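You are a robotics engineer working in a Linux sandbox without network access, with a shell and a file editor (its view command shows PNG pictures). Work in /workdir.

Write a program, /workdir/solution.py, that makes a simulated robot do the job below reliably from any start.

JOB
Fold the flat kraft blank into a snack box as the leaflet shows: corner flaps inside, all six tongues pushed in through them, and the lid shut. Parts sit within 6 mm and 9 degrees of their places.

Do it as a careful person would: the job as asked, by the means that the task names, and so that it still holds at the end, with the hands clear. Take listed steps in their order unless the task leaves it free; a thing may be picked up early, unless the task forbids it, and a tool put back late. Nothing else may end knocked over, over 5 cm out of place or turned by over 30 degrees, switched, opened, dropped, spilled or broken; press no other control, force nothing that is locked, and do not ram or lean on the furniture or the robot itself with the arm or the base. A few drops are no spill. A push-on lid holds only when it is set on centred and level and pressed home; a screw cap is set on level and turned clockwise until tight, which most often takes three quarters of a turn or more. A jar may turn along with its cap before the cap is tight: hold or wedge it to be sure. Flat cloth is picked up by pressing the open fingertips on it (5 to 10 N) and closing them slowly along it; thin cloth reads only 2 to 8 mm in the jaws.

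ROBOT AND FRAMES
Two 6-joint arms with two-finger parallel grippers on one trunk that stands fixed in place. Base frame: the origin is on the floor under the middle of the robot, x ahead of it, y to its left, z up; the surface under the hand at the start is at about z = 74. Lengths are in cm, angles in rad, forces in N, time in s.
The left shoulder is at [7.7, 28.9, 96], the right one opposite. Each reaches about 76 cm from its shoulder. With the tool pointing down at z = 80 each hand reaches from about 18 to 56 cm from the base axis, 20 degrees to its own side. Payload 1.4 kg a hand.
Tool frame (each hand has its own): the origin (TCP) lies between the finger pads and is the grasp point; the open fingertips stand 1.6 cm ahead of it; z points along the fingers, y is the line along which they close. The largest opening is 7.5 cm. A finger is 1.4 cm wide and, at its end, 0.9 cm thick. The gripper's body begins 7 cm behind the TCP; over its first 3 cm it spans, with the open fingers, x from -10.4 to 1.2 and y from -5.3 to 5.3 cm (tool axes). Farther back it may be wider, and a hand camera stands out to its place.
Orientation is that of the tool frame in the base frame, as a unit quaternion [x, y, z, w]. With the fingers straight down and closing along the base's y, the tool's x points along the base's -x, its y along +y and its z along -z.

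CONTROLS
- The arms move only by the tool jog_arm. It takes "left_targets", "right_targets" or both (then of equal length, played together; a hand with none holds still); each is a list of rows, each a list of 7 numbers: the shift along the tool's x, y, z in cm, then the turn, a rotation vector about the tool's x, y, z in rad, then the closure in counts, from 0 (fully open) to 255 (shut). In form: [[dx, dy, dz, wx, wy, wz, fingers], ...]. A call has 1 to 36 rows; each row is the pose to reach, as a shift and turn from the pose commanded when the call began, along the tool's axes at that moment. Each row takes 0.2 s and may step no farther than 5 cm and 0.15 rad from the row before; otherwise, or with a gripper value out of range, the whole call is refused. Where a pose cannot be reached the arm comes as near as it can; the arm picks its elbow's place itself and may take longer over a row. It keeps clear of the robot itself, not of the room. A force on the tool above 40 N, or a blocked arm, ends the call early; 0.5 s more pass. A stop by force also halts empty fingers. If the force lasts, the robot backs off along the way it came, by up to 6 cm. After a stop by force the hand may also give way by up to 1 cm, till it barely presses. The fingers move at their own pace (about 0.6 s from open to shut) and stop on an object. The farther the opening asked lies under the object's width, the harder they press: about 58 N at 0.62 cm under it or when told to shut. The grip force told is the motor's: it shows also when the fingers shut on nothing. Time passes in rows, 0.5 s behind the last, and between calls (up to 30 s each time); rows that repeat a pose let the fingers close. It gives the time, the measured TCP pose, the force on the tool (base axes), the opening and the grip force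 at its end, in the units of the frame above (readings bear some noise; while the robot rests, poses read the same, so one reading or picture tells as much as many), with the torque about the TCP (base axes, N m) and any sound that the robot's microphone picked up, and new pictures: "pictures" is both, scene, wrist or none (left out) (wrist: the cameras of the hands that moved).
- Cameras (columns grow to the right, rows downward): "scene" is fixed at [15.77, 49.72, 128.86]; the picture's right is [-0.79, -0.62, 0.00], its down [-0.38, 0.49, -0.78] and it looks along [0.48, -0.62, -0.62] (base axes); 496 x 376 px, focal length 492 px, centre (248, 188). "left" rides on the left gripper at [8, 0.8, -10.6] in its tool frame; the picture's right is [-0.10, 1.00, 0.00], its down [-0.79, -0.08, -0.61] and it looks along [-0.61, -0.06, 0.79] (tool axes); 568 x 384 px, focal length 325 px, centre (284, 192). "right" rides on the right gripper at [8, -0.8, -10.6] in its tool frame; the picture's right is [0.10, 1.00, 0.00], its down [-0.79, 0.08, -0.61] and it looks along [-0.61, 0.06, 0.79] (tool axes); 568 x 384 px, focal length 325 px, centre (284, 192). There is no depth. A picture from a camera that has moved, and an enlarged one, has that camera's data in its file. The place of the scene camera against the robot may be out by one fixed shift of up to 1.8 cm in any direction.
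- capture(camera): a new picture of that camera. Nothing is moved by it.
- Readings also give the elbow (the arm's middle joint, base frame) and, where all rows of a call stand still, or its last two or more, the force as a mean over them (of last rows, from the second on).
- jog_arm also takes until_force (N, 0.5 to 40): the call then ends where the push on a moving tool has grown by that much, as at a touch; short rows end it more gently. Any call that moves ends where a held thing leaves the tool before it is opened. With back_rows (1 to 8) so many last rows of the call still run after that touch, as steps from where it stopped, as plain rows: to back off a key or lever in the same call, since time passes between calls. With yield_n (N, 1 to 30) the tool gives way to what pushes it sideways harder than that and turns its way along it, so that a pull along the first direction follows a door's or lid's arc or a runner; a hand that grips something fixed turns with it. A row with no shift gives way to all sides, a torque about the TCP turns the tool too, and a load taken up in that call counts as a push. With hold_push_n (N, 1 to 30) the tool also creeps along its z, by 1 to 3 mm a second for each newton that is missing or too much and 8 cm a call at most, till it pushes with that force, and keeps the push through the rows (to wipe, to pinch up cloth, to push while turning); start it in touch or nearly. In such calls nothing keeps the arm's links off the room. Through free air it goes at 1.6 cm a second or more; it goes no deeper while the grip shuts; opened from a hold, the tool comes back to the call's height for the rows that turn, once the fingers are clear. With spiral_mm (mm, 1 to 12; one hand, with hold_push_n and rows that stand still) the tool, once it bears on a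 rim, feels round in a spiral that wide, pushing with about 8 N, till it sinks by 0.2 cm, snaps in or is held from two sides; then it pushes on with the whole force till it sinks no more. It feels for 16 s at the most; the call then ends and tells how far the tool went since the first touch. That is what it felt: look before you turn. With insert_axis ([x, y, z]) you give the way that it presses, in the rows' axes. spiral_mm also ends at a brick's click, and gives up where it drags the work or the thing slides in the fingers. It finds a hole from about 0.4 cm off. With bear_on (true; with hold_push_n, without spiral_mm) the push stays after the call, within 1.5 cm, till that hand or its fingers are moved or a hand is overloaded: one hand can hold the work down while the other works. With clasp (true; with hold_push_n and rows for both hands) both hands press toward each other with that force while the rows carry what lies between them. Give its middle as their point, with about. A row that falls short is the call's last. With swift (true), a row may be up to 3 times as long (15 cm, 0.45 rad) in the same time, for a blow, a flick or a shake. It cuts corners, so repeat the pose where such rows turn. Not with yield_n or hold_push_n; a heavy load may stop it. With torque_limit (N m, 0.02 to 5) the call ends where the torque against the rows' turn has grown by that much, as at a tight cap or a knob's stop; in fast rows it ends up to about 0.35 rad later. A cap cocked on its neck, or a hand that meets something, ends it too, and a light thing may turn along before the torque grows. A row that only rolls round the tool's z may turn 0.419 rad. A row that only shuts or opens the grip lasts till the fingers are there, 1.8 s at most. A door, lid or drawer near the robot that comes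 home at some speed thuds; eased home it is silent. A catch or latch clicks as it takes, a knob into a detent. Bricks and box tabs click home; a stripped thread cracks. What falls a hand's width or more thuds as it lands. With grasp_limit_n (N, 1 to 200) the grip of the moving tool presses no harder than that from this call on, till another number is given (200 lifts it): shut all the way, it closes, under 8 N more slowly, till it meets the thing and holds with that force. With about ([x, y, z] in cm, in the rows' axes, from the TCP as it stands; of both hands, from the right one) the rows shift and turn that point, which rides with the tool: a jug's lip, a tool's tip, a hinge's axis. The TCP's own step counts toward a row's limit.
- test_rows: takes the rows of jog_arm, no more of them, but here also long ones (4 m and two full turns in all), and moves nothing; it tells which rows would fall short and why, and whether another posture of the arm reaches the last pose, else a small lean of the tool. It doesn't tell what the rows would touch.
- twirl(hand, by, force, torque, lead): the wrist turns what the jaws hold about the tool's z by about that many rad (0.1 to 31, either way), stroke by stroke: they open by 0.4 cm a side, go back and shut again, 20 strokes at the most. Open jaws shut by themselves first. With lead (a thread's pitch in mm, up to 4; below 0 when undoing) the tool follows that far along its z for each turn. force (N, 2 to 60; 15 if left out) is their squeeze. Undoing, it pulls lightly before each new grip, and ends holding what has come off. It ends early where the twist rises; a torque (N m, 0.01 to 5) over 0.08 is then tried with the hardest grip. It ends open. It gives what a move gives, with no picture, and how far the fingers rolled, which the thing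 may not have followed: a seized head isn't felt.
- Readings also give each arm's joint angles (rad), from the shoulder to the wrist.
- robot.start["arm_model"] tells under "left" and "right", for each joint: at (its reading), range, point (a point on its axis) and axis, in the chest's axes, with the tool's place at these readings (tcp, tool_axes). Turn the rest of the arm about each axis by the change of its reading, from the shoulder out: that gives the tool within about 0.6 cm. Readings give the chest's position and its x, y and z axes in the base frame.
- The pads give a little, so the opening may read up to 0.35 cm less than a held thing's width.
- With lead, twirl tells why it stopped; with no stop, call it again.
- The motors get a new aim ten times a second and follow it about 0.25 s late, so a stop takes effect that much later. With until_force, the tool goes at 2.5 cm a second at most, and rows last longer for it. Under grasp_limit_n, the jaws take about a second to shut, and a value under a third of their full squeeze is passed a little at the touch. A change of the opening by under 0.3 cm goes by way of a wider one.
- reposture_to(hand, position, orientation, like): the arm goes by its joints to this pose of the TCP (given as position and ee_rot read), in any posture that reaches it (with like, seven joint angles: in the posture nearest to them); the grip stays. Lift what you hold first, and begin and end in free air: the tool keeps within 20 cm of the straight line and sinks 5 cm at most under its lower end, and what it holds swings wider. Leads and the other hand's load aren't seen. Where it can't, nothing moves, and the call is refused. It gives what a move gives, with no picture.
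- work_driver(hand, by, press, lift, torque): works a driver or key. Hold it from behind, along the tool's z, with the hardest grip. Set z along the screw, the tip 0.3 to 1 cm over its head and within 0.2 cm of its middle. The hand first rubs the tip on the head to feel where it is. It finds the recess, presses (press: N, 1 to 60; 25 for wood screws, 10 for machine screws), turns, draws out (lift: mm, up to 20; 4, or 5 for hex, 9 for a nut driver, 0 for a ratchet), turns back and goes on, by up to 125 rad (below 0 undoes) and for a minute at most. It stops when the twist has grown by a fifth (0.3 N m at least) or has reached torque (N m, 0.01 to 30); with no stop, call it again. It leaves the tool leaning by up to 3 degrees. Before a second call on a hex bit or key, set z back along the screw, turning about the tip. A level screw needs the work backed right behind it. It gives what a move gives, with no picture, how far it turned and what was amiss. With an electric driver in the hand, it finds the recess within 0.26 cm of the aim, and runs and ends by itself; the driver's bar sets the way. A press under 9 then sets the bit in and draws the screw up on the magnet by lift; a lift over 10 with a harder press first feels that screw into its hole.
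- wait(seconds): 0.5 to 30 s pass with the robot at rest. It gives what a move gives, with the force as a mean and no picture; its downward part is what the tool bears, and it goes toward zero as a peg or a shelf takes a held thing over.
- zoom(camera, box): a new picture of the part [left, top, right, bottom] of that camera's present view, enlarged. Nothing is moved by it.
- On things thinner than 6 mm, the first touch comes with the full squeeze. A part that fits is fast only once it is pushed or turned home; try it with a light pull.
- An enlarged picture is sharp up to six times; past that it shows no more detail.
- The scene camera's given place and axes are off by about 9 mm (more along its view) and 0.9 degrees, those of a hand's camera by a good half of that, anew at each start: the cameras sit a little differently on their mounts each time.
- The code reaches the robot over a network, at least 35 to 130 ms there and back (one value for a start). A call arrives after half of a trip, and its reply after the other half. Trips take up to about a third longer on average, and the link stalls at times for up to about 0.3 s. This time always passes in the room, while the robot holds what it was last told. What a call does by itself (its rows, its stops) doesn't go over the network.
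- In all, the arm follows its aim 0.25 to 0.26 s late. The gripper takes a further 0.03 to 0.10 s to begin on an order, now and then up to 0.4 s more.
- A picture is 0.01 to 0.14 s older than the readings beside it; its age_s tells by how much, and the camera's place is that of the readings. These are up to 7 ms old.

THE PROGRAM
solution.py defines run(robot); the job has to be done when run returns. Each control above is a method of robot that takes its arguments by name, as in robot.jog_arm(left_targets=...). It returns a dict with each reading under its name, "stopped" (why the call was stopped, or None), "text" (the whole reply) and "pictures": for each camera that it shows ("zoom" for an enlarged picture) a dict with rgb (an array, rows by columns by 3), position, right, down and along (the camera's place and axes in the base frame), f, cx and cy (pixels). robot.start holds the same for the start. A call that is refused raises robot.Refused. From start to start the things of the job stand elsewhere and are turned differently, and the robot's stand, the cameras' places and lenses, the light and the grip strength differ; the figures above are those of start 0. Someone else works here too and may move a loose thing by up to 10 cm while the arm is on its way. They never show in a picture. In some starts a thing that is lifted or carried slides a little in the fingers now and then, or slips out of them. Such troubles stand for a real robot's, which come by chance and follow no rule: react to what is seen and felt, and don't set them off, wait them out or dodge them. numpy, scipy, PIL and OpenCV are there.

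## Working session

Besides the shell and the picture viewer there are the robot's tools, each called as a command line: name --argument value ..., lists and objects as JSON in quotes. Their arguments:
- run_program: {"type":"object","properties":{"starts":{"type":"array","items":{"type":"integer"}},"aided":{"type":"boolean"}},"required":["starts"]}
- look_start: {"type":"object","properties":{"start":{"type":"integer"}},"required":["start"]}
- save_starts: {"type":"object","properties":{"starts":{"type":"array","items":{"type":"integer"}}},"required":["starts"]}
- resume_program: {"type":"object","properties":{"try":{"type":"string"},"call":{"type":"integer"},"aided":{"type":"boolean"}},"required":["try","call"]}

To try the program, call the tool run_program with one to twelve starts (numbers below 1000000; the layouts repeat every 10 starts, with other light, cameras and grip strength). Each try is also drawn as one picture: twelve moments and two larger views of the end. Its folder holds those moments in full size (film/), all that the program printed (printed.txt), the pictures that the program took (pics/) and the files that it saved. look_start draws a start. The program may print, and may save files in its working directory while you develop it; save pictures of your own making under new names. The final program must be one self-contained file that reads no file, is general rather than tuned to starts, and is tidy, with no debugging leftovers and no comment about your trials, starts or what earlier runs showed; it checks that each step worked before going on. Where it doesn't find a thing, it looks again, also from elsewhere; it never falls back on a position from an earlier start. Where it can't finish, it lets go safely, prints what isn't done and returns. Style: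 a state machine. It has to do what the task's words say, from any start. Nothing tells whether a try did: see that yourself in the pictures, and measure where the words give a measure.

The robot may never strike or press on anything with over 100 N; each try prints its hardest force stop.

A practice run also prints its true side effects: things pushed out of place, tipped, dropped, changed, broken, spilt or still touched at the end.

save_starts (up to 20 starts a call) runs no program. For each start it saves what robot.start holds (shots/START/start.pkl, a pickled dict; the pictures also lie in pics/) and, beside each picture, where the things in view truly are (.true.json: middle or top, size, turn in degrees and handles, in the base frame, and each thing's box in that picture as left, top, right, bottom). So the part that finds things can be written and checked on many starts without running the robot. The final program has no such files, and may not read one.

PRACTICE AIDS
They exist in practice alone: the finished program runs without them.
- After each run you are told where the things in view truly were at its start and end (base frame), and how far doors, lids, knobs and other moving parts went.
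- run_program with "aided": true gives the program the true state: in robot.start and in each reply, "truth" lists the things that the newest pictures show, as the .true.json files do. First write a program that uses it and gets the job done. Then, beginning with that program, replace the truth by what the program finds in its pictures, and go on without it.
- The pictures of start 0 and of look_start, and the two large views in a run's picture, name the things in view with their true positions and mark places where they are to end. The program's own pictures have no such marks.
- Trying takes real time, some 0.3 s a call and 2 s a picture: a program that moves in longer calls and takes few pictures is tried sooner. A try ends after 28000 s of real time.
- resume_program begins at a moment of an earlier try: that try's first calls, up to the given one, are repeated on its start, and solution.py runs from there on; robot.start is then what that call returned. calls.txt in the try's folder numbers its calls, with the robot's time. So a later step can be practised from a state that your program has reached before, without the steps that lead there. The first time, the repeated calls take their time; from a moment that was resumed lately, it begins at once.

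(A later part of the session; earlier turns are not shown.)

```bash
cd /workdir; grep -E "TROUBLE|FINAL|Not done|folded and" runs/089_*/log.txt | cut -c1-330; sed -n '/STATE .* slide_out/,$p' runs/089_start149/log.txt | grep -vE "^   (poke|edge|begun|risen) " | cut -c1-260
```

```text
runs/089_start140/log.txt:The box is folded and shut.
runs/089_start140/log.txt:FINAL OK floor=89 front=89 lid=91 lip=83 wallL=90 frontflapL=90 backflapL=90 skirtL=91 lidflapL=92 fronttongueL=67 backtongueL=66? lidtongueL=37 wallR=90 frontflapR=90 backflapR=90 skirtR=90 lidflapR=93 fronttongueR=72 backtongueR=67 lidtongueR=42 ([47.0, 7.7, 74.0], -176.0, 0)
runs/089_start141/log.txt:The box is folded and shut.
runs/089_start141/log.txt:FINAL OK floor=89 front=89 lid=91 lip=84 wallL=90 frontflapL=90? backflapL=90 skirtL=91 lidflapL=92 fronttongueL=67 backtongueL=70? lidtongueL=32 wallR=90 frontflapR=90 backflapR=90 skirtR=90 lidflapR=92 fronttongueR=67 backtongueR=70 lidtongueR=32 ([50.3, 7.7, 74.0], -178.0, 0)
runs/089_start142/log.txt:The box is folded and shut.
runs/089_start142/log.txt:FINAL OK floor=89 front=89 lid=91 lip=83 wallL=90 frontflapL=90 backflapL=90 skirtL=91 lidflapL=93 fronttongueL=68? backtongueL=69? lidtongueL=38 wallR=90 frontflapR=90 backflapR=90 skirtR=91 lidflapR=92 fronttongueR=70? backtongueR=68? lidtongueR=33 ([50.4, 7.2, 74.0], -178.0, 0)
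runs/089_start143/log.txt:The box is folded and shut.
runs/089_start143/log.txt:FINAL OK floor=89 front=89 lid=91 lip=83 wallL=90 frontflapL=90 backflapL=90 skirtL=90 lidflapL=93 fronttongueL=65? backtongueL=67? lidtongueL=42 wallR=90 frontflapR=90 backflapR=90 skirtR=90 lidflapR=92 fronttongueR=66? backtongueR=68 lidtongueR=33 ([46.6, 7.5, 74.0], -178.0, 0)
runs/089_start144/log.txt:The box is folded and shut.
runs/089_start144/log.txt:FINAL OK floor=89 front=89 lid=91 lip=84 wallL=90 frontflapL=90 backflapL=90 skirtL=91 lidflapL=92 fronttongueL=67 backtongueL=65? lidtongueL=33 wallR=90 frontflapR=90 backflapR=90 skirtR=88 lidflapR=90 fronttongueR=70 backtongueR=67 lidtongueR=36 ([49.9, 8.6, 74.0], -176.0, 0)
runs/089_start145/log.txt:The box is folded and shut.
runs/089_start145/log.txt:FINAL OK floor=89 front=89 lid=91 lip=83 wallL=90 frontflapL=90? backflapL=90 skirtL=91 lidflapL=92 fronttongueL=64 backtongueL=67? lidtongueL=36 wallR=90 frontflapR=90 backflapR=90 skirtR=90 lidflapR=92 fronttongueR=66 backtongueR=67 lidtongueR=34 ([46.5, 7.6, 74.0], -178.0, 0)
runs/089_start146/log.txt:The box is folded and shut.
runs/089_start146/log.txt:FINAL OK floor=89 front=89 lid=91 lip=84 wallL=90 frontflapL=90 backflapL=90 skirtL=91 lidflapL=92 fronttongueL=61 backtongueL=66? lidtongueL=32 wallR=90 frontflapR=90 backflapR=90 skirtR=91 lidflapR=92 fronttongueR=67 backtongueR=66 lidtongueR=33 ([47.3, 7.5, 74.0], -177.0, 0)
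runs/089_start147/log.txt:The box is folded and shut.
runs/089_start147/log.txt:FINAL OK floor=89 front=89 lid=91 lip=83 wallL=90 frontflapL=90? backflapL=90 skirtL=91 lidflapL=93 fronttongueL=68 backtongueL=65? lidtongueL=37 wallR=90 frontflapR=90 backflapR=90 skirtR=90 lidflapR=92 fronttongueR=66 backtongueR=65 lidtongueR=37 ([48.2, 6.9, 74.0], -179.0, 0)
runs/089_start148/log.txt:The box is folded and shut.
runs/089_start148/log.txt:FINAL OK floor=89 front=89 lid=91 lip=84 wallL=90 frontflapL=90? backflapL=89 skirtL=91 lidflapL=92 fronttongueL=69 backtongueL=67? lidtongueL=32 wallR=90 frontflapR=90 backflapR=90 skirtR=90 lidflapR=92 fronttongueR=64 backtongueR=66 lidtongueR=32 ([47.5, 6.9, 74.0], -177.0, 0)
runs/089_start149/log.txt:TROUBLE 737 a move fell short < set_lid_flap set_upright lean_out pin press play
runs/089_start149/log.txt:The box is folded and shut.
runs/089_start149/log.txt:FINAL BAD frontflapL,lidflapL floor=90 front=89 lid=90 lip=83 wallL=87 frontflapL=128 backflapL=89 skirtL=85 lidflapL=128 fronttongueL=58 backtongueL=67? lidtongueL=32 wallR=90 frontflapR=90 backflapR=90 skirtR=90 lidflapR=92 fronttongueR=66 backtongueR=67 lidtongueR=33 ([43.5, 15.4, 74.0], -173.0, 0)
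STATE 561 slide_out  t=1013 cpu=89
   confirm left 436 461 0.95
   confirm right 399 419 0.95
  SEEN 583 t=1051 (1277, 1386) [63.1  4.4] 89.6 frontflapR=90(106) backflapR=101 fronttongueR=67(70)
STATE 583 set_skirt skirtR t=1051 cpu=92
   confirm right 523 578 0.9
  SEEN 614 t=1108 (1267, 1375) [63.3  4.4] 89.5 backflapL=93? frontflapR=106 fronttongueR=67(70)
STATE 614 set_skirt skirtL t=1108 cpu=96
   confirm left 389 408 0.95
  SEEN 645 t=1164 (1221, 1356) [63.3  4.4] 89.5 skirtL=92 fronttongueR=67(69)
STATE 645 set_skirt skirtL t=1164 cpu=100
   confirm left 485 520 0.93
   confirm right 567 670 0.85
  SEEN 670 t=1205 (1230, 1339) [63.3  4.4] 89.6
STATE 670 set_lid_flap lidflapR t=1205 cpu=103
   confirm right 377 397 0.95
  SEEN 700 t=1259 (1220, 1348) [63.3  4.3] 89.7 lip=5 backflapR=96(94)
STATE 700 set_lid_flap lidflapL t=1259 cpu=106
   confirm left 360 387 0.93
  SEEN 731 t=1318 (1187, 1311) [63.3  4.4] 89.7 skirtL=92 lidflapL=94 wallR=88 frontflapR=100 backflapR=92(89)
STATE 731 set_lid_flap lidflapR t=1318 cpu=109
   confirm right 319 332 0.96
  NOTE 737 None ["right hand out of reach, approached as far as the arm can: row 3 (row 3: the arm would meet the robot's body; short by 1.4 cm and 0.052 rad)"]
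TROUBLE 737 a move fell short < set_lid_flap set_upright lean_out pin press play
set lid flap lidflapR: a move fell short
STATE 743 look_again  t=1332 cpu=110
  SEEN 752 t=1349 (979, 1061) [60.5  5.4] 110.4 lip=6? backflapL=90 skirtL=74 lidflapL=77
STATE 752 slide_out  t=1349 cpu=115
   confirm left 385 414 0.93
   confirm right 358 377 0.95
  SEEN 773 t=1387 (1258, 1373) [63.   4.6] 91.6 backflapL=93? frontflapR=103(105) backflapR=94(92)
STATE 773 set_skirt skirtL t=1387 cpu=118
   confirm left 422 440 0.96
  SEEN 802 t=1442 (1183, 1313) [62.9  4.6] 91.6 skirtL=92 backflapR=94(91)
STATE 802 set_lid_flap lidflapL t=1442 cpu=122
   confirm left 503 580 0.87
  SEEN 831 t=1499 (1199, 1323) [62.9  4.7] 91.6 lidflapL=95 backflapR=94(90)
STATE 831 set_lid_flap lidflapL t=1499 cpu=126
   confirm left 433 476 0.91
   confirm right 703 806 0.87
  SEEN 856 t=1549 (1194, 1312) [63.   4.7] 91.8 lidflapL=89 backflapR=93(90)
STATE 856 set_lid_flap lidflapL t=1549 cpu=130
   confirm left 464 593 0.78
  SEEN 885 t=1608 (1163, 1294) [62.9  4.7] 91.8 lidflapL=95 backflapR=93(90)
STATE 885 push_lid_tongue lidtongueR t=1608 cpu=133
   confirm left 465 527 0.88
   confirm right 413 436 0.95
   sight (619, 690) [ 0.11 -0.07 -0.03] 87.5 90.8
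  SEEN 934 t=1700 (1078, 1184) [62.9  4.7] 91.9 lip=83 backflapR=91 skirtR=90 lidtongueR=38(42)
STATE 934 check_tongue lidtongueR t=1700 cpu=136
   gauge lidtongueR 38 15.31
   GAUGE lidtongueR 36.5 41.6
STATE 938 push_lid_tongue lidtongueL t=1707 cpu=137
   confirm left 470 503 0.93
   sight (596, 663) [-0.31  0.1  -0.07] 90.5 89.8
  SEEN 980 t=1777 (1090, 1236) [63.1  4.7] 91.8 lip=85 backflapL=90? lidflapL=102 lidtongueL=38(42) lidtongueR=36(42)
STATE 980 check_tongue lidtongueL t=1777 cpu=140
   gauge lidtongueL 42 10.92
   GAUGE lidtongueL 40.5 41.6
STATE 984 stand_up  t=1785 cpu=140
   confirm left 572 661 0.87
  SEEN 1002 t=1820 (649, 735) [44.3  4.7] 161.4 lid=7 backflapR=92(89) lidflapR=91(93) lidtongueR=36(42)
STATE 1002 tuck_flap frontflapR t=1820 cpu=141
   confirm left 324 385 0.84
  SEEN 1019 t=1846 (773, 909) [46.1  4.1] -177.7 backflapR=90 lidflapR=90(93) lidtongueR=36(42)
STATE 1019 tuck_flap frontflapL t=1846 cpu=145
   confirm left 395 465 0.85
  SEEN 1036 t=1877 (799, 941) [46.3  3.7] -178.3 lidflapR=93 lidtongueR=37(42)
STATE 1036 shut_lid  t=1877 cpu=152
   confirm left 130 140 0.93
  SEEN 1054 t=1911 (449, 475) [44.3  7.6] -175.9 lid=72 skirtL=90(86) lidtongueR=37(42)
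STATE 1054 shut_lid  t=1911 cpu=155
   confirm left 124 127 0.98
  SEEN 1071 t=1931 (586, 629) [43.9  9.4] -173.4 lid=72 frontflapL=90(94) skirtL=90(86) lidtongueR=37(42)
STATE 1071 shut_lid  t=1931 cpu=157
   confirm left 127 129 0.98
  SEEN 1088 t=1953 (618, 750) [44.   9.3] -173.2 floor=90 front=86(89) wallL=84? frontflapL=90(129) skirtL=90(85) lidflapL=102(129) fronttongueL=67(61) lidtongueL=40(32) wallR=85(90) backflapR=92(90) lidtongueR=37(27)
STATE 1088 press_rim lip t=1954 cpu=164
   confirm right 111 123 0.9
  SEEN 1118 t=2016 (630, 767) [44.1  9.3] -173.4 front=86(89) frontflapL=90(128) skirtL=90(85) lidflapL=102(128) fronttongueL=67(58) lidtongueL=40(32) wallR=85(90) lidtongueR=37(33)
The box is folded and shut.
END 1120 t=2021 cpu=179
FINAL BAD frontflapL,lidflapL floor=90 front=89 lid=90 lip=83 wallL=87 frontflapL=128 backflapL=89 skirtL=85 lidflapL=128 fronttongueL=58 backtongueL=67? lidtongueL=32 wallR=90 frontflapR=90 backflapR=90 skirtR=90 lidflapR=92 fronttongueR=66 backtongueR=67 lid
```

View /workdir/runs/089_start149/film.png

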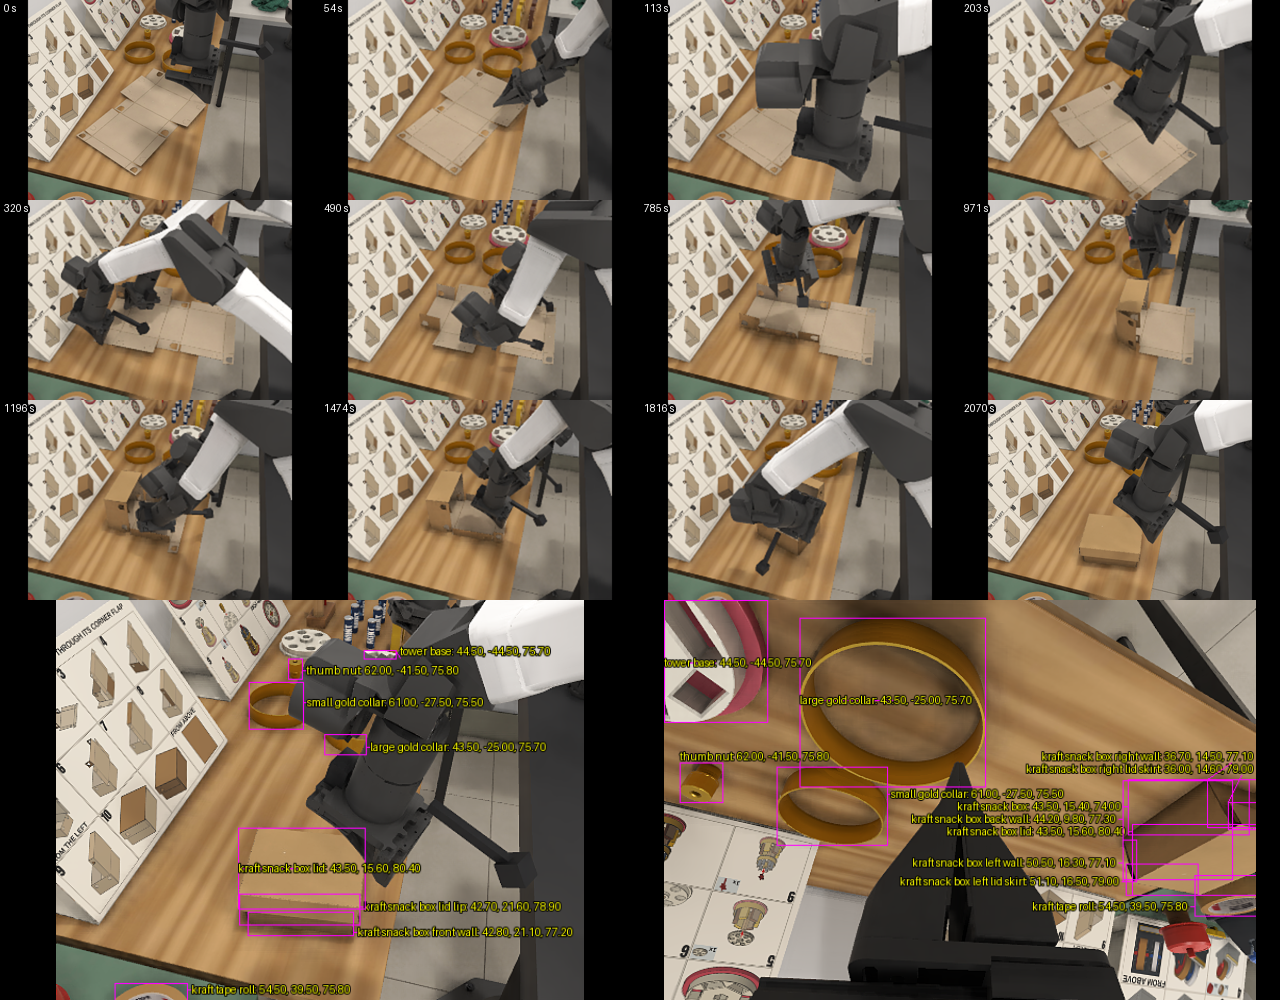

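```bash
cd /workdir; sed -n 1,75p src/c_card.py; cat dev/lt.py; sed -n '732,745p' runs/089_start149/calls.txt | cut -c1-400
```

```text
from b_arm import *  # DEV

# ---------------------------------------------------------------- the card

# The blank's plan, in cm: the origin is the middle of the floor, x runs to the right wall, y to the lid.
# Each part has its parent, a point of its crease, the way it lies from there and its rectangle.
PARTS = {
    "back": (None, (0, 0), (0, 0), (-6.77, 6.77, 5.7, 12.1)),
    "floor": ("back", (0, 5.7), (0, -1), (-6.9, 6.9, -5.7, 5.7)),
    "front": ("floor", (0, -5.7), (0, -1), (-6.77, 6.77, -12.0, -5.7)),
    "lid": ("back", (0, 12.1), (0, 1), (-7.53, 7.53, 12.1, 23.9)),
    "lip": ("lid", (0, 23.9), (0, 1), (-7.38, 7.38, 23.9, 26.8)),
}
SIDES = {"L": -1, "R": 1}
HOLES, TONGUES = {}, {}


def d_shape(middle, way, width, length):
    """The outline of a hole or tongue, from the middle of its straight side."""
    middle, way, radius = vec(*middle), vec(*way), width / 2
    across = vec(way[1], -way[0]) * radius
    arc = [middle + way * (length - radius + radius * np.sin(a)) + across * np.cos(a)
           for a in np.linspace(0, np.pi, 9)]
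    return np.array([middle + across] + arc + [middle - across])


def add_side(n, s):
    for name, parent, near, far, low, high in (
            ("wall", "floor", 6.9, 13.2, -5.7, 5.7), ("frontflap", "front", 6.77, 12.27, -11.9, -5.85),
            ("backflap", "back", 6.77, 10.17, 5.85, 11.9), ("skirt", "lid", 7.53, 10.43, 12.4, 23.88),
            ("lidflap", "lip", 7.38, 11.0, 24.02, 26.77)):
        PARTS[name + n] = (parent, (s * near, (low + high) / 2), (s, 0), (*sorted((s * near, s * far)), low, high))
    for name, parent, x, y, width, length in (
            ("fronttongue", "wall", 12.37, -3.9, 1.84, 1.71), ("backtongue", "wall", 12.37, 3.9, 1.84, 1.71),
            ("lidtongue", "skirt", 9.86, 21.72, 1.46, 1.35)):
        PARTS[name + n] = (parent + n, (s * x, y), (-s, 0), None)
        TONGUES[name + n] = d_shape((s * x, y), (-s, 0), width, length)
    HOLES["frontflap" + n] = d_shape((s * 8.57, -11.39), (0, 1), 2.1, 2.04)
    HOLES["backflap" + n] = d_shape((s * 8.57, 11.39), (0, -1), 2.1, 2.04)
    HOLES["lidflap" + n] = d_shape((s * 9.54, 26.37), (0, -1), 1.7, 1.65)


for side_name, side_sign in SIDES.items():
    add_side(side_name, side_sign)
NAMES = list(PARTS)
PANELS = [name for name in NAMES if PARTS[name][3]]
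AS_CUT = dict.fromkeys(NAMES, 0.0) | dict.fromkeys(("front", "wallL", "wallR", "skirtL", "skirtR", "lip"), 12.0)


def creases_to(name):
    return [name] + creases_to(PARTS[name][0]) if PARTS[name][0] else []


MOVED_BY = np.array([[crease in creases_to(name) for crease in NAMES] for name in NAMES], float)


class Card:
    """The card's state: the pose of its back wall's plane and the angle of every crease, in degrees."""

    def __init__(self, pose, angles):
        self.pose, self.angles = pose, dict(angles)
        self.frames, self.creases = {"back": pose}, {"back": (pose.p, np.zeros(3))}
        for name in NAMES[1:]:
            parent, point, way, _ = PARTS[name]
            point, axis, frame = vec(*point, 0), vec(way[1], -way[0], 0), self.frames[parent]
            self.frames[name] = frame @ hinge(point, axis, angles[name])
            self.creases[name] = (frame @ point, frame.R @ axis)

    def folded(self, **angles):
        return Card(self.pose, self.angles | angles)

    def moved(self, pose):
        return Card(pose, self.angles)

    def nested(self):
import glob,re,sys
for d in sorted(sum((glob.glob('runs/'+p) for p in sys.argv[1:]),[])):
    try: L=open(d+'/log.txt').read().split('\n')
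    except: continue
    fin=[l for l in L if l.startswith('FINAL')]
    if not fin: continue
    f=dict(re.findall(r'(\w+)=(\d+)',fin[0]))
    if 'lidtongueR' not in f or 'lidtongueL' not in f: continue
    g={}
    for l in L:
        m=re.match(r'\s+GAUGE (lidtongue\w) (\S+) (\S+)',l)
        if m: g.setdefault(m[1],[]).append('%.0f/%s'%(float(m[2]),m[3]))
    un=[re.sub(r'lidtongue','lt',' '.join(re.findall(r'(?:lidtongue|skirt)\w=\S+',l))).replace('skirt','sk') for l in L if l.strip().startswith('unpoked')]
    print(d[5:].replace('_start','/'),fin[0].split()[1],'R',*g.get('lidtongueR',''),'>',f['lidtongueR'],'sk',f['skirtR'],'| L',*g.get('lidtongueL',''),'>',f['lidtongueL'],'sk',f['skirtL'],'|',*un)
732 1328.7 s jog_arm
733 1332.6 s jog_arm
734 1333.6 s wait
735 1333.7 s capture
736 1335.3 s jog_arm
737 1336.6 s jog_arm
738 1337.3 s jog_arm
739 1338.1 s jog_arm
740 1339.1 s jog_arm
741 1340.2 s jog_arm
742 1341.8 s jog_arm
743 1342.8 s jog_arm
744 1344.0 s jog_arm
745 1348.6 s jog_arm
```

```bash
cd /workdir; cat src/b_arm.py | sed -n 1,104p; cat dev/devkit.py | sed -n 1,80p; grep -h "out of reach" runs/*/log.txt | grep NOTE | sed -E 's/ *NOTE [0-9]+ //' | cut -c1-330 | sort | uniq | tail -40
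```

```text
from a_geom import *  # DEV

# ---------------------------------------------------------------- arm model

TIP = 1.6  # Hand poses in this program are those of the fingertips, this far ahead of the TCP.
JOINT_LOW = vec(-2.583, -1.536, 0.035, -1.536, 0.035, -2.059)
JOINT_HIGH = vec(3.019, 2.059, 3.054, 1.536, 3.107, 2.059)
JOINT_SQUARE = vec(0, 0, np.pi / 2, np.pi / 2, np.pi / 2, 0)
UPPER_ARM, FOREARM, FOREARM_RISE, WRIST_DROP = 26.4, 24.5, 6.0, 7.4
WRIST_IN_HAND = vec(-4.4, 0, -16.625 - TIP)
LINK_MASS = vec(0, 1.47, 0.98, 0.47, 0.4, 0.6)
DOWN = np.diag([-1.0, 1, -1])

# What is calibrated: joint zeros, shift and turn of the arm's foot, sag per N m, shift and turn of the camera.
ZEROS, FOOT, SAG, MOUNT = slice(0, 6), slice(6, 12), slice(12, 16), slice(16, 22)
CAL_MEAN = np.r_[np.zeros(12), np.radians([0.05, 0.05, 0.5, 0.3]), np.zeros(6)]
CAL_SPREAD = np.r_[np.radians([1.5, 1.5, 1.5, 3, 3, 3]), 1, 1, 0.7, np.radians([0.6, 0.8, 0.5]),
                   np.radians([0.1, 0.15, 0.3, 0.3]), 0.4, 0.4, 0.7, np.radians([0.7, 0.7, 0.7])]


class ArmModel:
    """Kinematics of one arm, both as its motors read and, after calibration, as it truly is."""

    def __init__(self, side):
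        self.side = side
        y = 30.0 * side
        self.points = np.array([[6, y, 91.9], [8, y, 96], [8, y, 122.4],
                                [32.5, y, 128.4], [36.45, y, 121], [32.5, y, 117.5]])
        self.axes = np.array([-side * Z, Y, Y, Y, side * X, side * Z])
        self.square = Pose((28.1, y, 104.375 - TIP), DOWN)
        self.cal = CAL_MEAN.copy()
        self.mount = Pose()

    def forward(self, q):
        """The hand's pose, and each joint's point and axis."""
        R, t, points, axes = np.eye(3), np.zeros(3), [], []
        for point, axis, angle in zip(self.points, self.axes, q - JOINT_SQUARE):
            points.append(R @ point + t)
            axes.append(R @ axis)
            step = rot(axis * angle)
            R, t = R @ step, t + R @ (point - step @ point)
        return Pose(t, R) @ self.square, np.array(points), np.array(axes)

    def inverse(self, p, R):
        """Joint angles for hand places p and axes R, one or many. They are NaN beyond the arm's length."""
        wrist = p + R @ WRIST_IN_HAND - vec(6, 30 * self.side, 96)
        swing = np.arctan2(wrist[..., 1], wrist[..., 0])
        c, s = np.cos(swing)[..., None], np.sin(swing)[..., None]
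        ahead, aside, above = c * R[..., 0, :] + s * R[..., 1, :], c * R[..., 1, :] - s * R[..., 0, :], R[..., 2, :]
        pitch, yaw = np.arctan2(-ahead[..., 2], -above[..., 2]), np.arcsin(np.clip(aside[..., 2], -1, 1))
        lead = np.cos(pitch)[..., None] * ahead - np.sin(pitch)[..., None] * above
        out = np.hypot(wrist[..., 0], wrist[..., 1]) - 2 + WRIST_DROP * np.sin(pitch)
        up = wrist[..., 2] + WRIST_DROP * np.cos(pitch)
        fore, span = np.hypot(FOREARM, FOREARM_RISE), np.hypot(out, up)
        with np.errstate(invalid="ignore"):
            elbow = np.arccos((UPPER_ARM ** 2 + fore ** 2 - span ** 2) / (2 * UPPER_ARM * fore))
            shoulder = np.arctan2(out, up) - np.arcsin(fore * np.sin(elbow) / span)
        bend = np.pi / 2 - elbow + np.arctan2(FOREARM_RISE, FOREARM)
        roll = np.arctan2(-lead[..., 1], -lead[..., 0])
        return JOINT_SQUARE + np.stack([-self.side * swing, shoulder, bend, pitch - shoulder - bend,
                                        self.side * yaw, self.side * roll], -1)

    def load(self, q):
        """Gravity's torque on joints 2 to 5."""
        pose, points, axes = self.forward(q)
        centres = np.array([points[0], (points[1] + points[2]) / 2, (points[2] + points[3]) / 2,
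                            points[4], points[5], pose @ (-4, 0, -10.6)])
        return np.array([-0.0981 * np.cross(LINK_MASS[j:] @ (centres[j:] - points[j]), Z) @ axes[j]
                         for j in range(1, 5)])

    def slack(self, q):
        return self.cal[ZEROS] + np.r_[0, self.cal[SAG] * (self.load(q) - vec(10.5, 4.8, 0, 0)), 0]

    def foot(self):
        R = rot(self.cal[FOOT][3:])
        return Pose(self.points[0] - R @ self.points[0] + self.cal[FOOT][:3], R)

    def true_pose(self, q):
        return self.foot() @ self.forward(q + self.slack(q))[0]

    def joints_for(self, pose, margin=0.03):
        """The motor angles that truly bring the hand to a pose, or None."""
        pose = self.foot().inv() @ pose
        q = self.inverse(pose.p, pose.R)
        if np.isnan(q).any():
            return None
        q = q - self.slack(q - self.cal[ZEROS])
        return q if np.all(q > JOINT_LOW + margin) and np.all(q < JOINT_HIGH - margin) else None

    def camera_in_hand(self):
        return Pose(self.mount.p + self.cal[MOUNT][:3], rot(self.cal[MOUNT][3:]) @ self.mount.R)

    def camera(self, q):
        return self.true_pose(q) @ self.camera_in_hand()

    def camera_slopes(self, q):
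        """How the camera shifts and turns, in base axes, with each calibrated number."""
        hand, points, axes = self.forward(q + self.slack(q))
        eye = hand @ self.camera_in_hand().p
        joints = np.r_[np.cross(axes, eye - points).T, axes.T]
        none = np.zeros((3, 3))
        foot = np.block([[np.eye(3), -skew(eye - self.points[0])], [none, np.eye(3)]])
        sag = joints[:, 1:5] * (self.load(q) - vec(10.5, 4.8, 0, 0))
        return np.c_[joints, foot, sag, np.block([[hand.R, none], [none, hand.R]])]
"""Development helpers: logging proxy, snapshots for resume_program, overlays."""
import sys,os,pickle,glob,time
sys.path.insert(0,'/workdir/src')
import numpy as np, cv2
np.set_printoptions(precision=2,suppress=True,linewidth=220)
TN={'kraft snack box front wall':'front','kraft snack box back wall':'back','kraft snack box lid':'lid','kraft snack box lid lip':'lip'}
for s,n in (('left','L'),('right','R')):
    for a,b in (('wall','wall'),('front corner flap','frontflap'),('back corner flap','backflap'),('lid skirt','skirt'),('lid corner flap','lidflap'),('front tongue','fronttongue'),('back tongue','backtongue'),('lid tongue','lidtongue')):
        TN[f'kraft snack box {s} {a}']=b+n
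class Proxy:
    def __init__(s,robot,n=0):
        s.r=robot; s.start=robot.start; s.Refused=robot.Refused; s.n=n; s.truth={}; s.box=None; s.note(robot.start)
    def note(s,r):
        for t in r.get('truth',[]) or []:
            if t['name'] in TN: s.truth[TN[t['name']]]=(t['now'],s.n)
            elif t['name']=='kraft snack box': s.box=(t,s.n)
    def __getattr__(s,k):
        def f(**kw):
            r=getattr(s.r,k)(**kw); s.n+=1; s.note(r)
            if k not in('capture','zoom','test_rows'):
                ex=[l for l in r['text'].split('\n') if l and not l.startswith(('left_','right_','time_s','chest','left joints','right joints'))]
                if r['stopped'] or ex: print('  NOTE',s.n,r['stopped'],ex)
            return r
        return f
    def __getstate__(s): return {'n':s.n}
    def __setstate__(s,d): s.__dict__.update(d)
    def fresh(s,since):
        return {k:v for k,(v,n) in s.truth.items() if n>=since}
def snap(obj,rig,name=''):
    pickle.dump(obj,open(f'snap_{rig.robot.n}.pkl','wb')); print(f'SNAP {os.path.basename(os.getcwd())} call {rig.robot.n} {name}')
def load(run,n,robot):
    obj=pickle.load(open(f'/workdir/runs/{run}/snap_{n}.pkl','rb'))
    rig=obj['rig'] if isinstance(obj,dict) else obj.rig
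    for h in rig.hands:
        if not hasattr(h,'lens'):
            p=pickle.load(open(f"/workdir/shots/{run.split('start')[1]}/start.pkl",'rb'))['pictures'][h.name]; h.lens=np.array([p['f'],p['cx'],p['cy']],float)
        if not hasattr(h,'push'): h.push=h.pushing=np.zeros(3)
    rig.robot=Proxy(robot,n); return obj
def draw(view,card,scale=1.0):
    from c_card import EDGE_KIND
    im=cv2.resize(view.rgb,None,fx=scale,fy=scale,interpolation=cv2.INTER_CUBIC)
    idx,_,px,_,seen=view.lines(card)
    for i,u,ok in zip(idx,px,view.inside(px,seen,0)):
        u=(u+.5)*scale-.5
        if ok: cv2.circle(im,(int(u[0]*16),int(u[1]*16)),12,[(255,0,0),(0,0,255),(0,160,0)][EDGE_KIND[i]],-1,cv2.LINE_AA,4)
    return im
def save(name,im): cv2.imwrite(name,im[...,::-1])
def tr(rig,*names,cams=('scene',)):
    n=rig.robot.n+1
    for c in cams: rig.picture(c)
    t=rig.robot.fresh(n)
    b=rig.robot.box
    return ' '.join(f'{k}={t.get(k,"?")}' for k in names)+(f" box={b[0]['centre']} {b[0]['yaw']} t{b[0]['tilt']}" if b and b[1]>=n else '')
None ["left hand out of reach, approached as far as the arm can: row 1 (row 1: the arm would meet the robot's body; short by 1.2 cm and 0.0 rad)"]
None ["left hand out of reach, approached as far as the arm can: row 1 (row 1: the arm would meet the robot's body; short by 1.3 cm and 0.0 rad)"]
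None ["left hand out of reach, approached as far as the arm can: row 19 (row 19: the arm would meet the robot's body; short by 0.5 cm and 0.0 rad)"]
None ["left hand out of reach, approached as far as the arm can: row 19 (row 19: the arm would meet the robot's body; short by 1.0 cm and 0.017 rad)"]
None ["left hand out of reach, approached as far as the arm can: row 19 (row 19: the arm would meet the robot's body; short by 3.2 cm and 0.035 rad)"]
None ["left hand out of reach, approached as far as the arm can: row 3 (row 3: the arm would meet the robot's body; short by 0.3 cm and 0.0 rad)"]
None ["right hand out of reach, approached as far as the arm can: row 3 (row 3: the arm would meet the robot's body; short by 1.4 cm and 0.052 rad)"]
None ["right hand out of reach, approached as far as the arm can: row 5 (row 5: the arm would meet the robot's body; short by 0.3 cm and 0.017 rad)"]
None ['left hand out of reach, approached as far as the arm can: row 1 (row 1: the arm would meet the other arm; short by 0.8 cm and 0.017 rad)']
None ['left hand out of reach, approached as far as the arm can: row 1 (row 1: the arm would meet the other arm; short by 2.4 cm and 0.017 rad)']
None ['left hand out of reach, approached as far as the arm can: row 1 (row 1: the arm would meet the other arm; short by 2.5 cm and 0.017 rad)']
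None ['left hand out of reach, approached as far as the arm can: row 11 (row 11: the arm would meet the other arm; short by 0.3 cm and 0.017 rad)']
None ['left hand out of reach, approached as far as the arm can: row 2 (row 2: the arm would meet the other arm; short by 0.5 cm and 0.017 rad)']
None ['left hand out of reach, approached as far as the arm can: row 5 (row 5: the arm would meet the other arm; short by 0.4 cm and 0.0 rad)']
None ['left hand out of reach, approached as far as the arm can: row 6 (row 6: the arm would meet the other arm; short by 0.5 cm and 0.017 rad)']
None ['right hand out of reach, approached as far as the arm can: row 1 (row 1: the arm would meet the other arm; short by 0.6 cm and 0.0 rad)']
None ['right hand out of reach, approached as far as the arm can: row 1 (row 1: the arm would meet the other arm; short by 0.9 cm and 0.035 rad)']
None ['right hand out of reach, approached as far as the arm can: row 1 (row 1: the arm would meet the other arm; short by 1.0 cm and 0.0 rad)']
None ['right hand out of reach, approached as far as the arm can: row 1 (row 1: the arm would meet the other arm; short by 1.3 cm and 0.0 rad)']
None ['right hand out of reach, approached as far as the arm can: row 1 (row 1: the arm would meet the other arm; short by 1.4 cm and 0.0 rad)']
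None ['right hand out of reach, approached as far as the arm can: row 4 (row 4: the arm would meet the other arm; short by 0.8 cm and 0.0 rad)']
None ['right hand out of reach, approached as far as the arm can: row 4 (row 4: the arm would meet the other arm; short by 0.9 cm and 0.0 rad)']
None ['right hand out of reach, approached as far as the arm can: row 5 (row 5: the arm would meet the other arm; short by 0.7 cm and 0.0 rad)']
None ['right hand out of reach, approached as far as the arm can: row 5 (row 5: the arm would meet the other arm; short by 1.3 cm and 0.035 rad)']
None ['right hand out of reach, approached as far as the arm can: row 8 (row 8: the arm would meet the other arm; short by 0.4 cm and 0.017 rad)', 'stops so far: 1, the hardest at 40 N']
None ['right hand out of reach, approached as far as the arm can: row 8 (row 8: the arm would meet the other arm; short by 0.4 cm and 0.017 rad)']
None ['right hand out of reach, approached as far as the arm can: row 9 (row 9: the arm would meet the other arm; short by 0.4 cm and 0.0 rad)']
```

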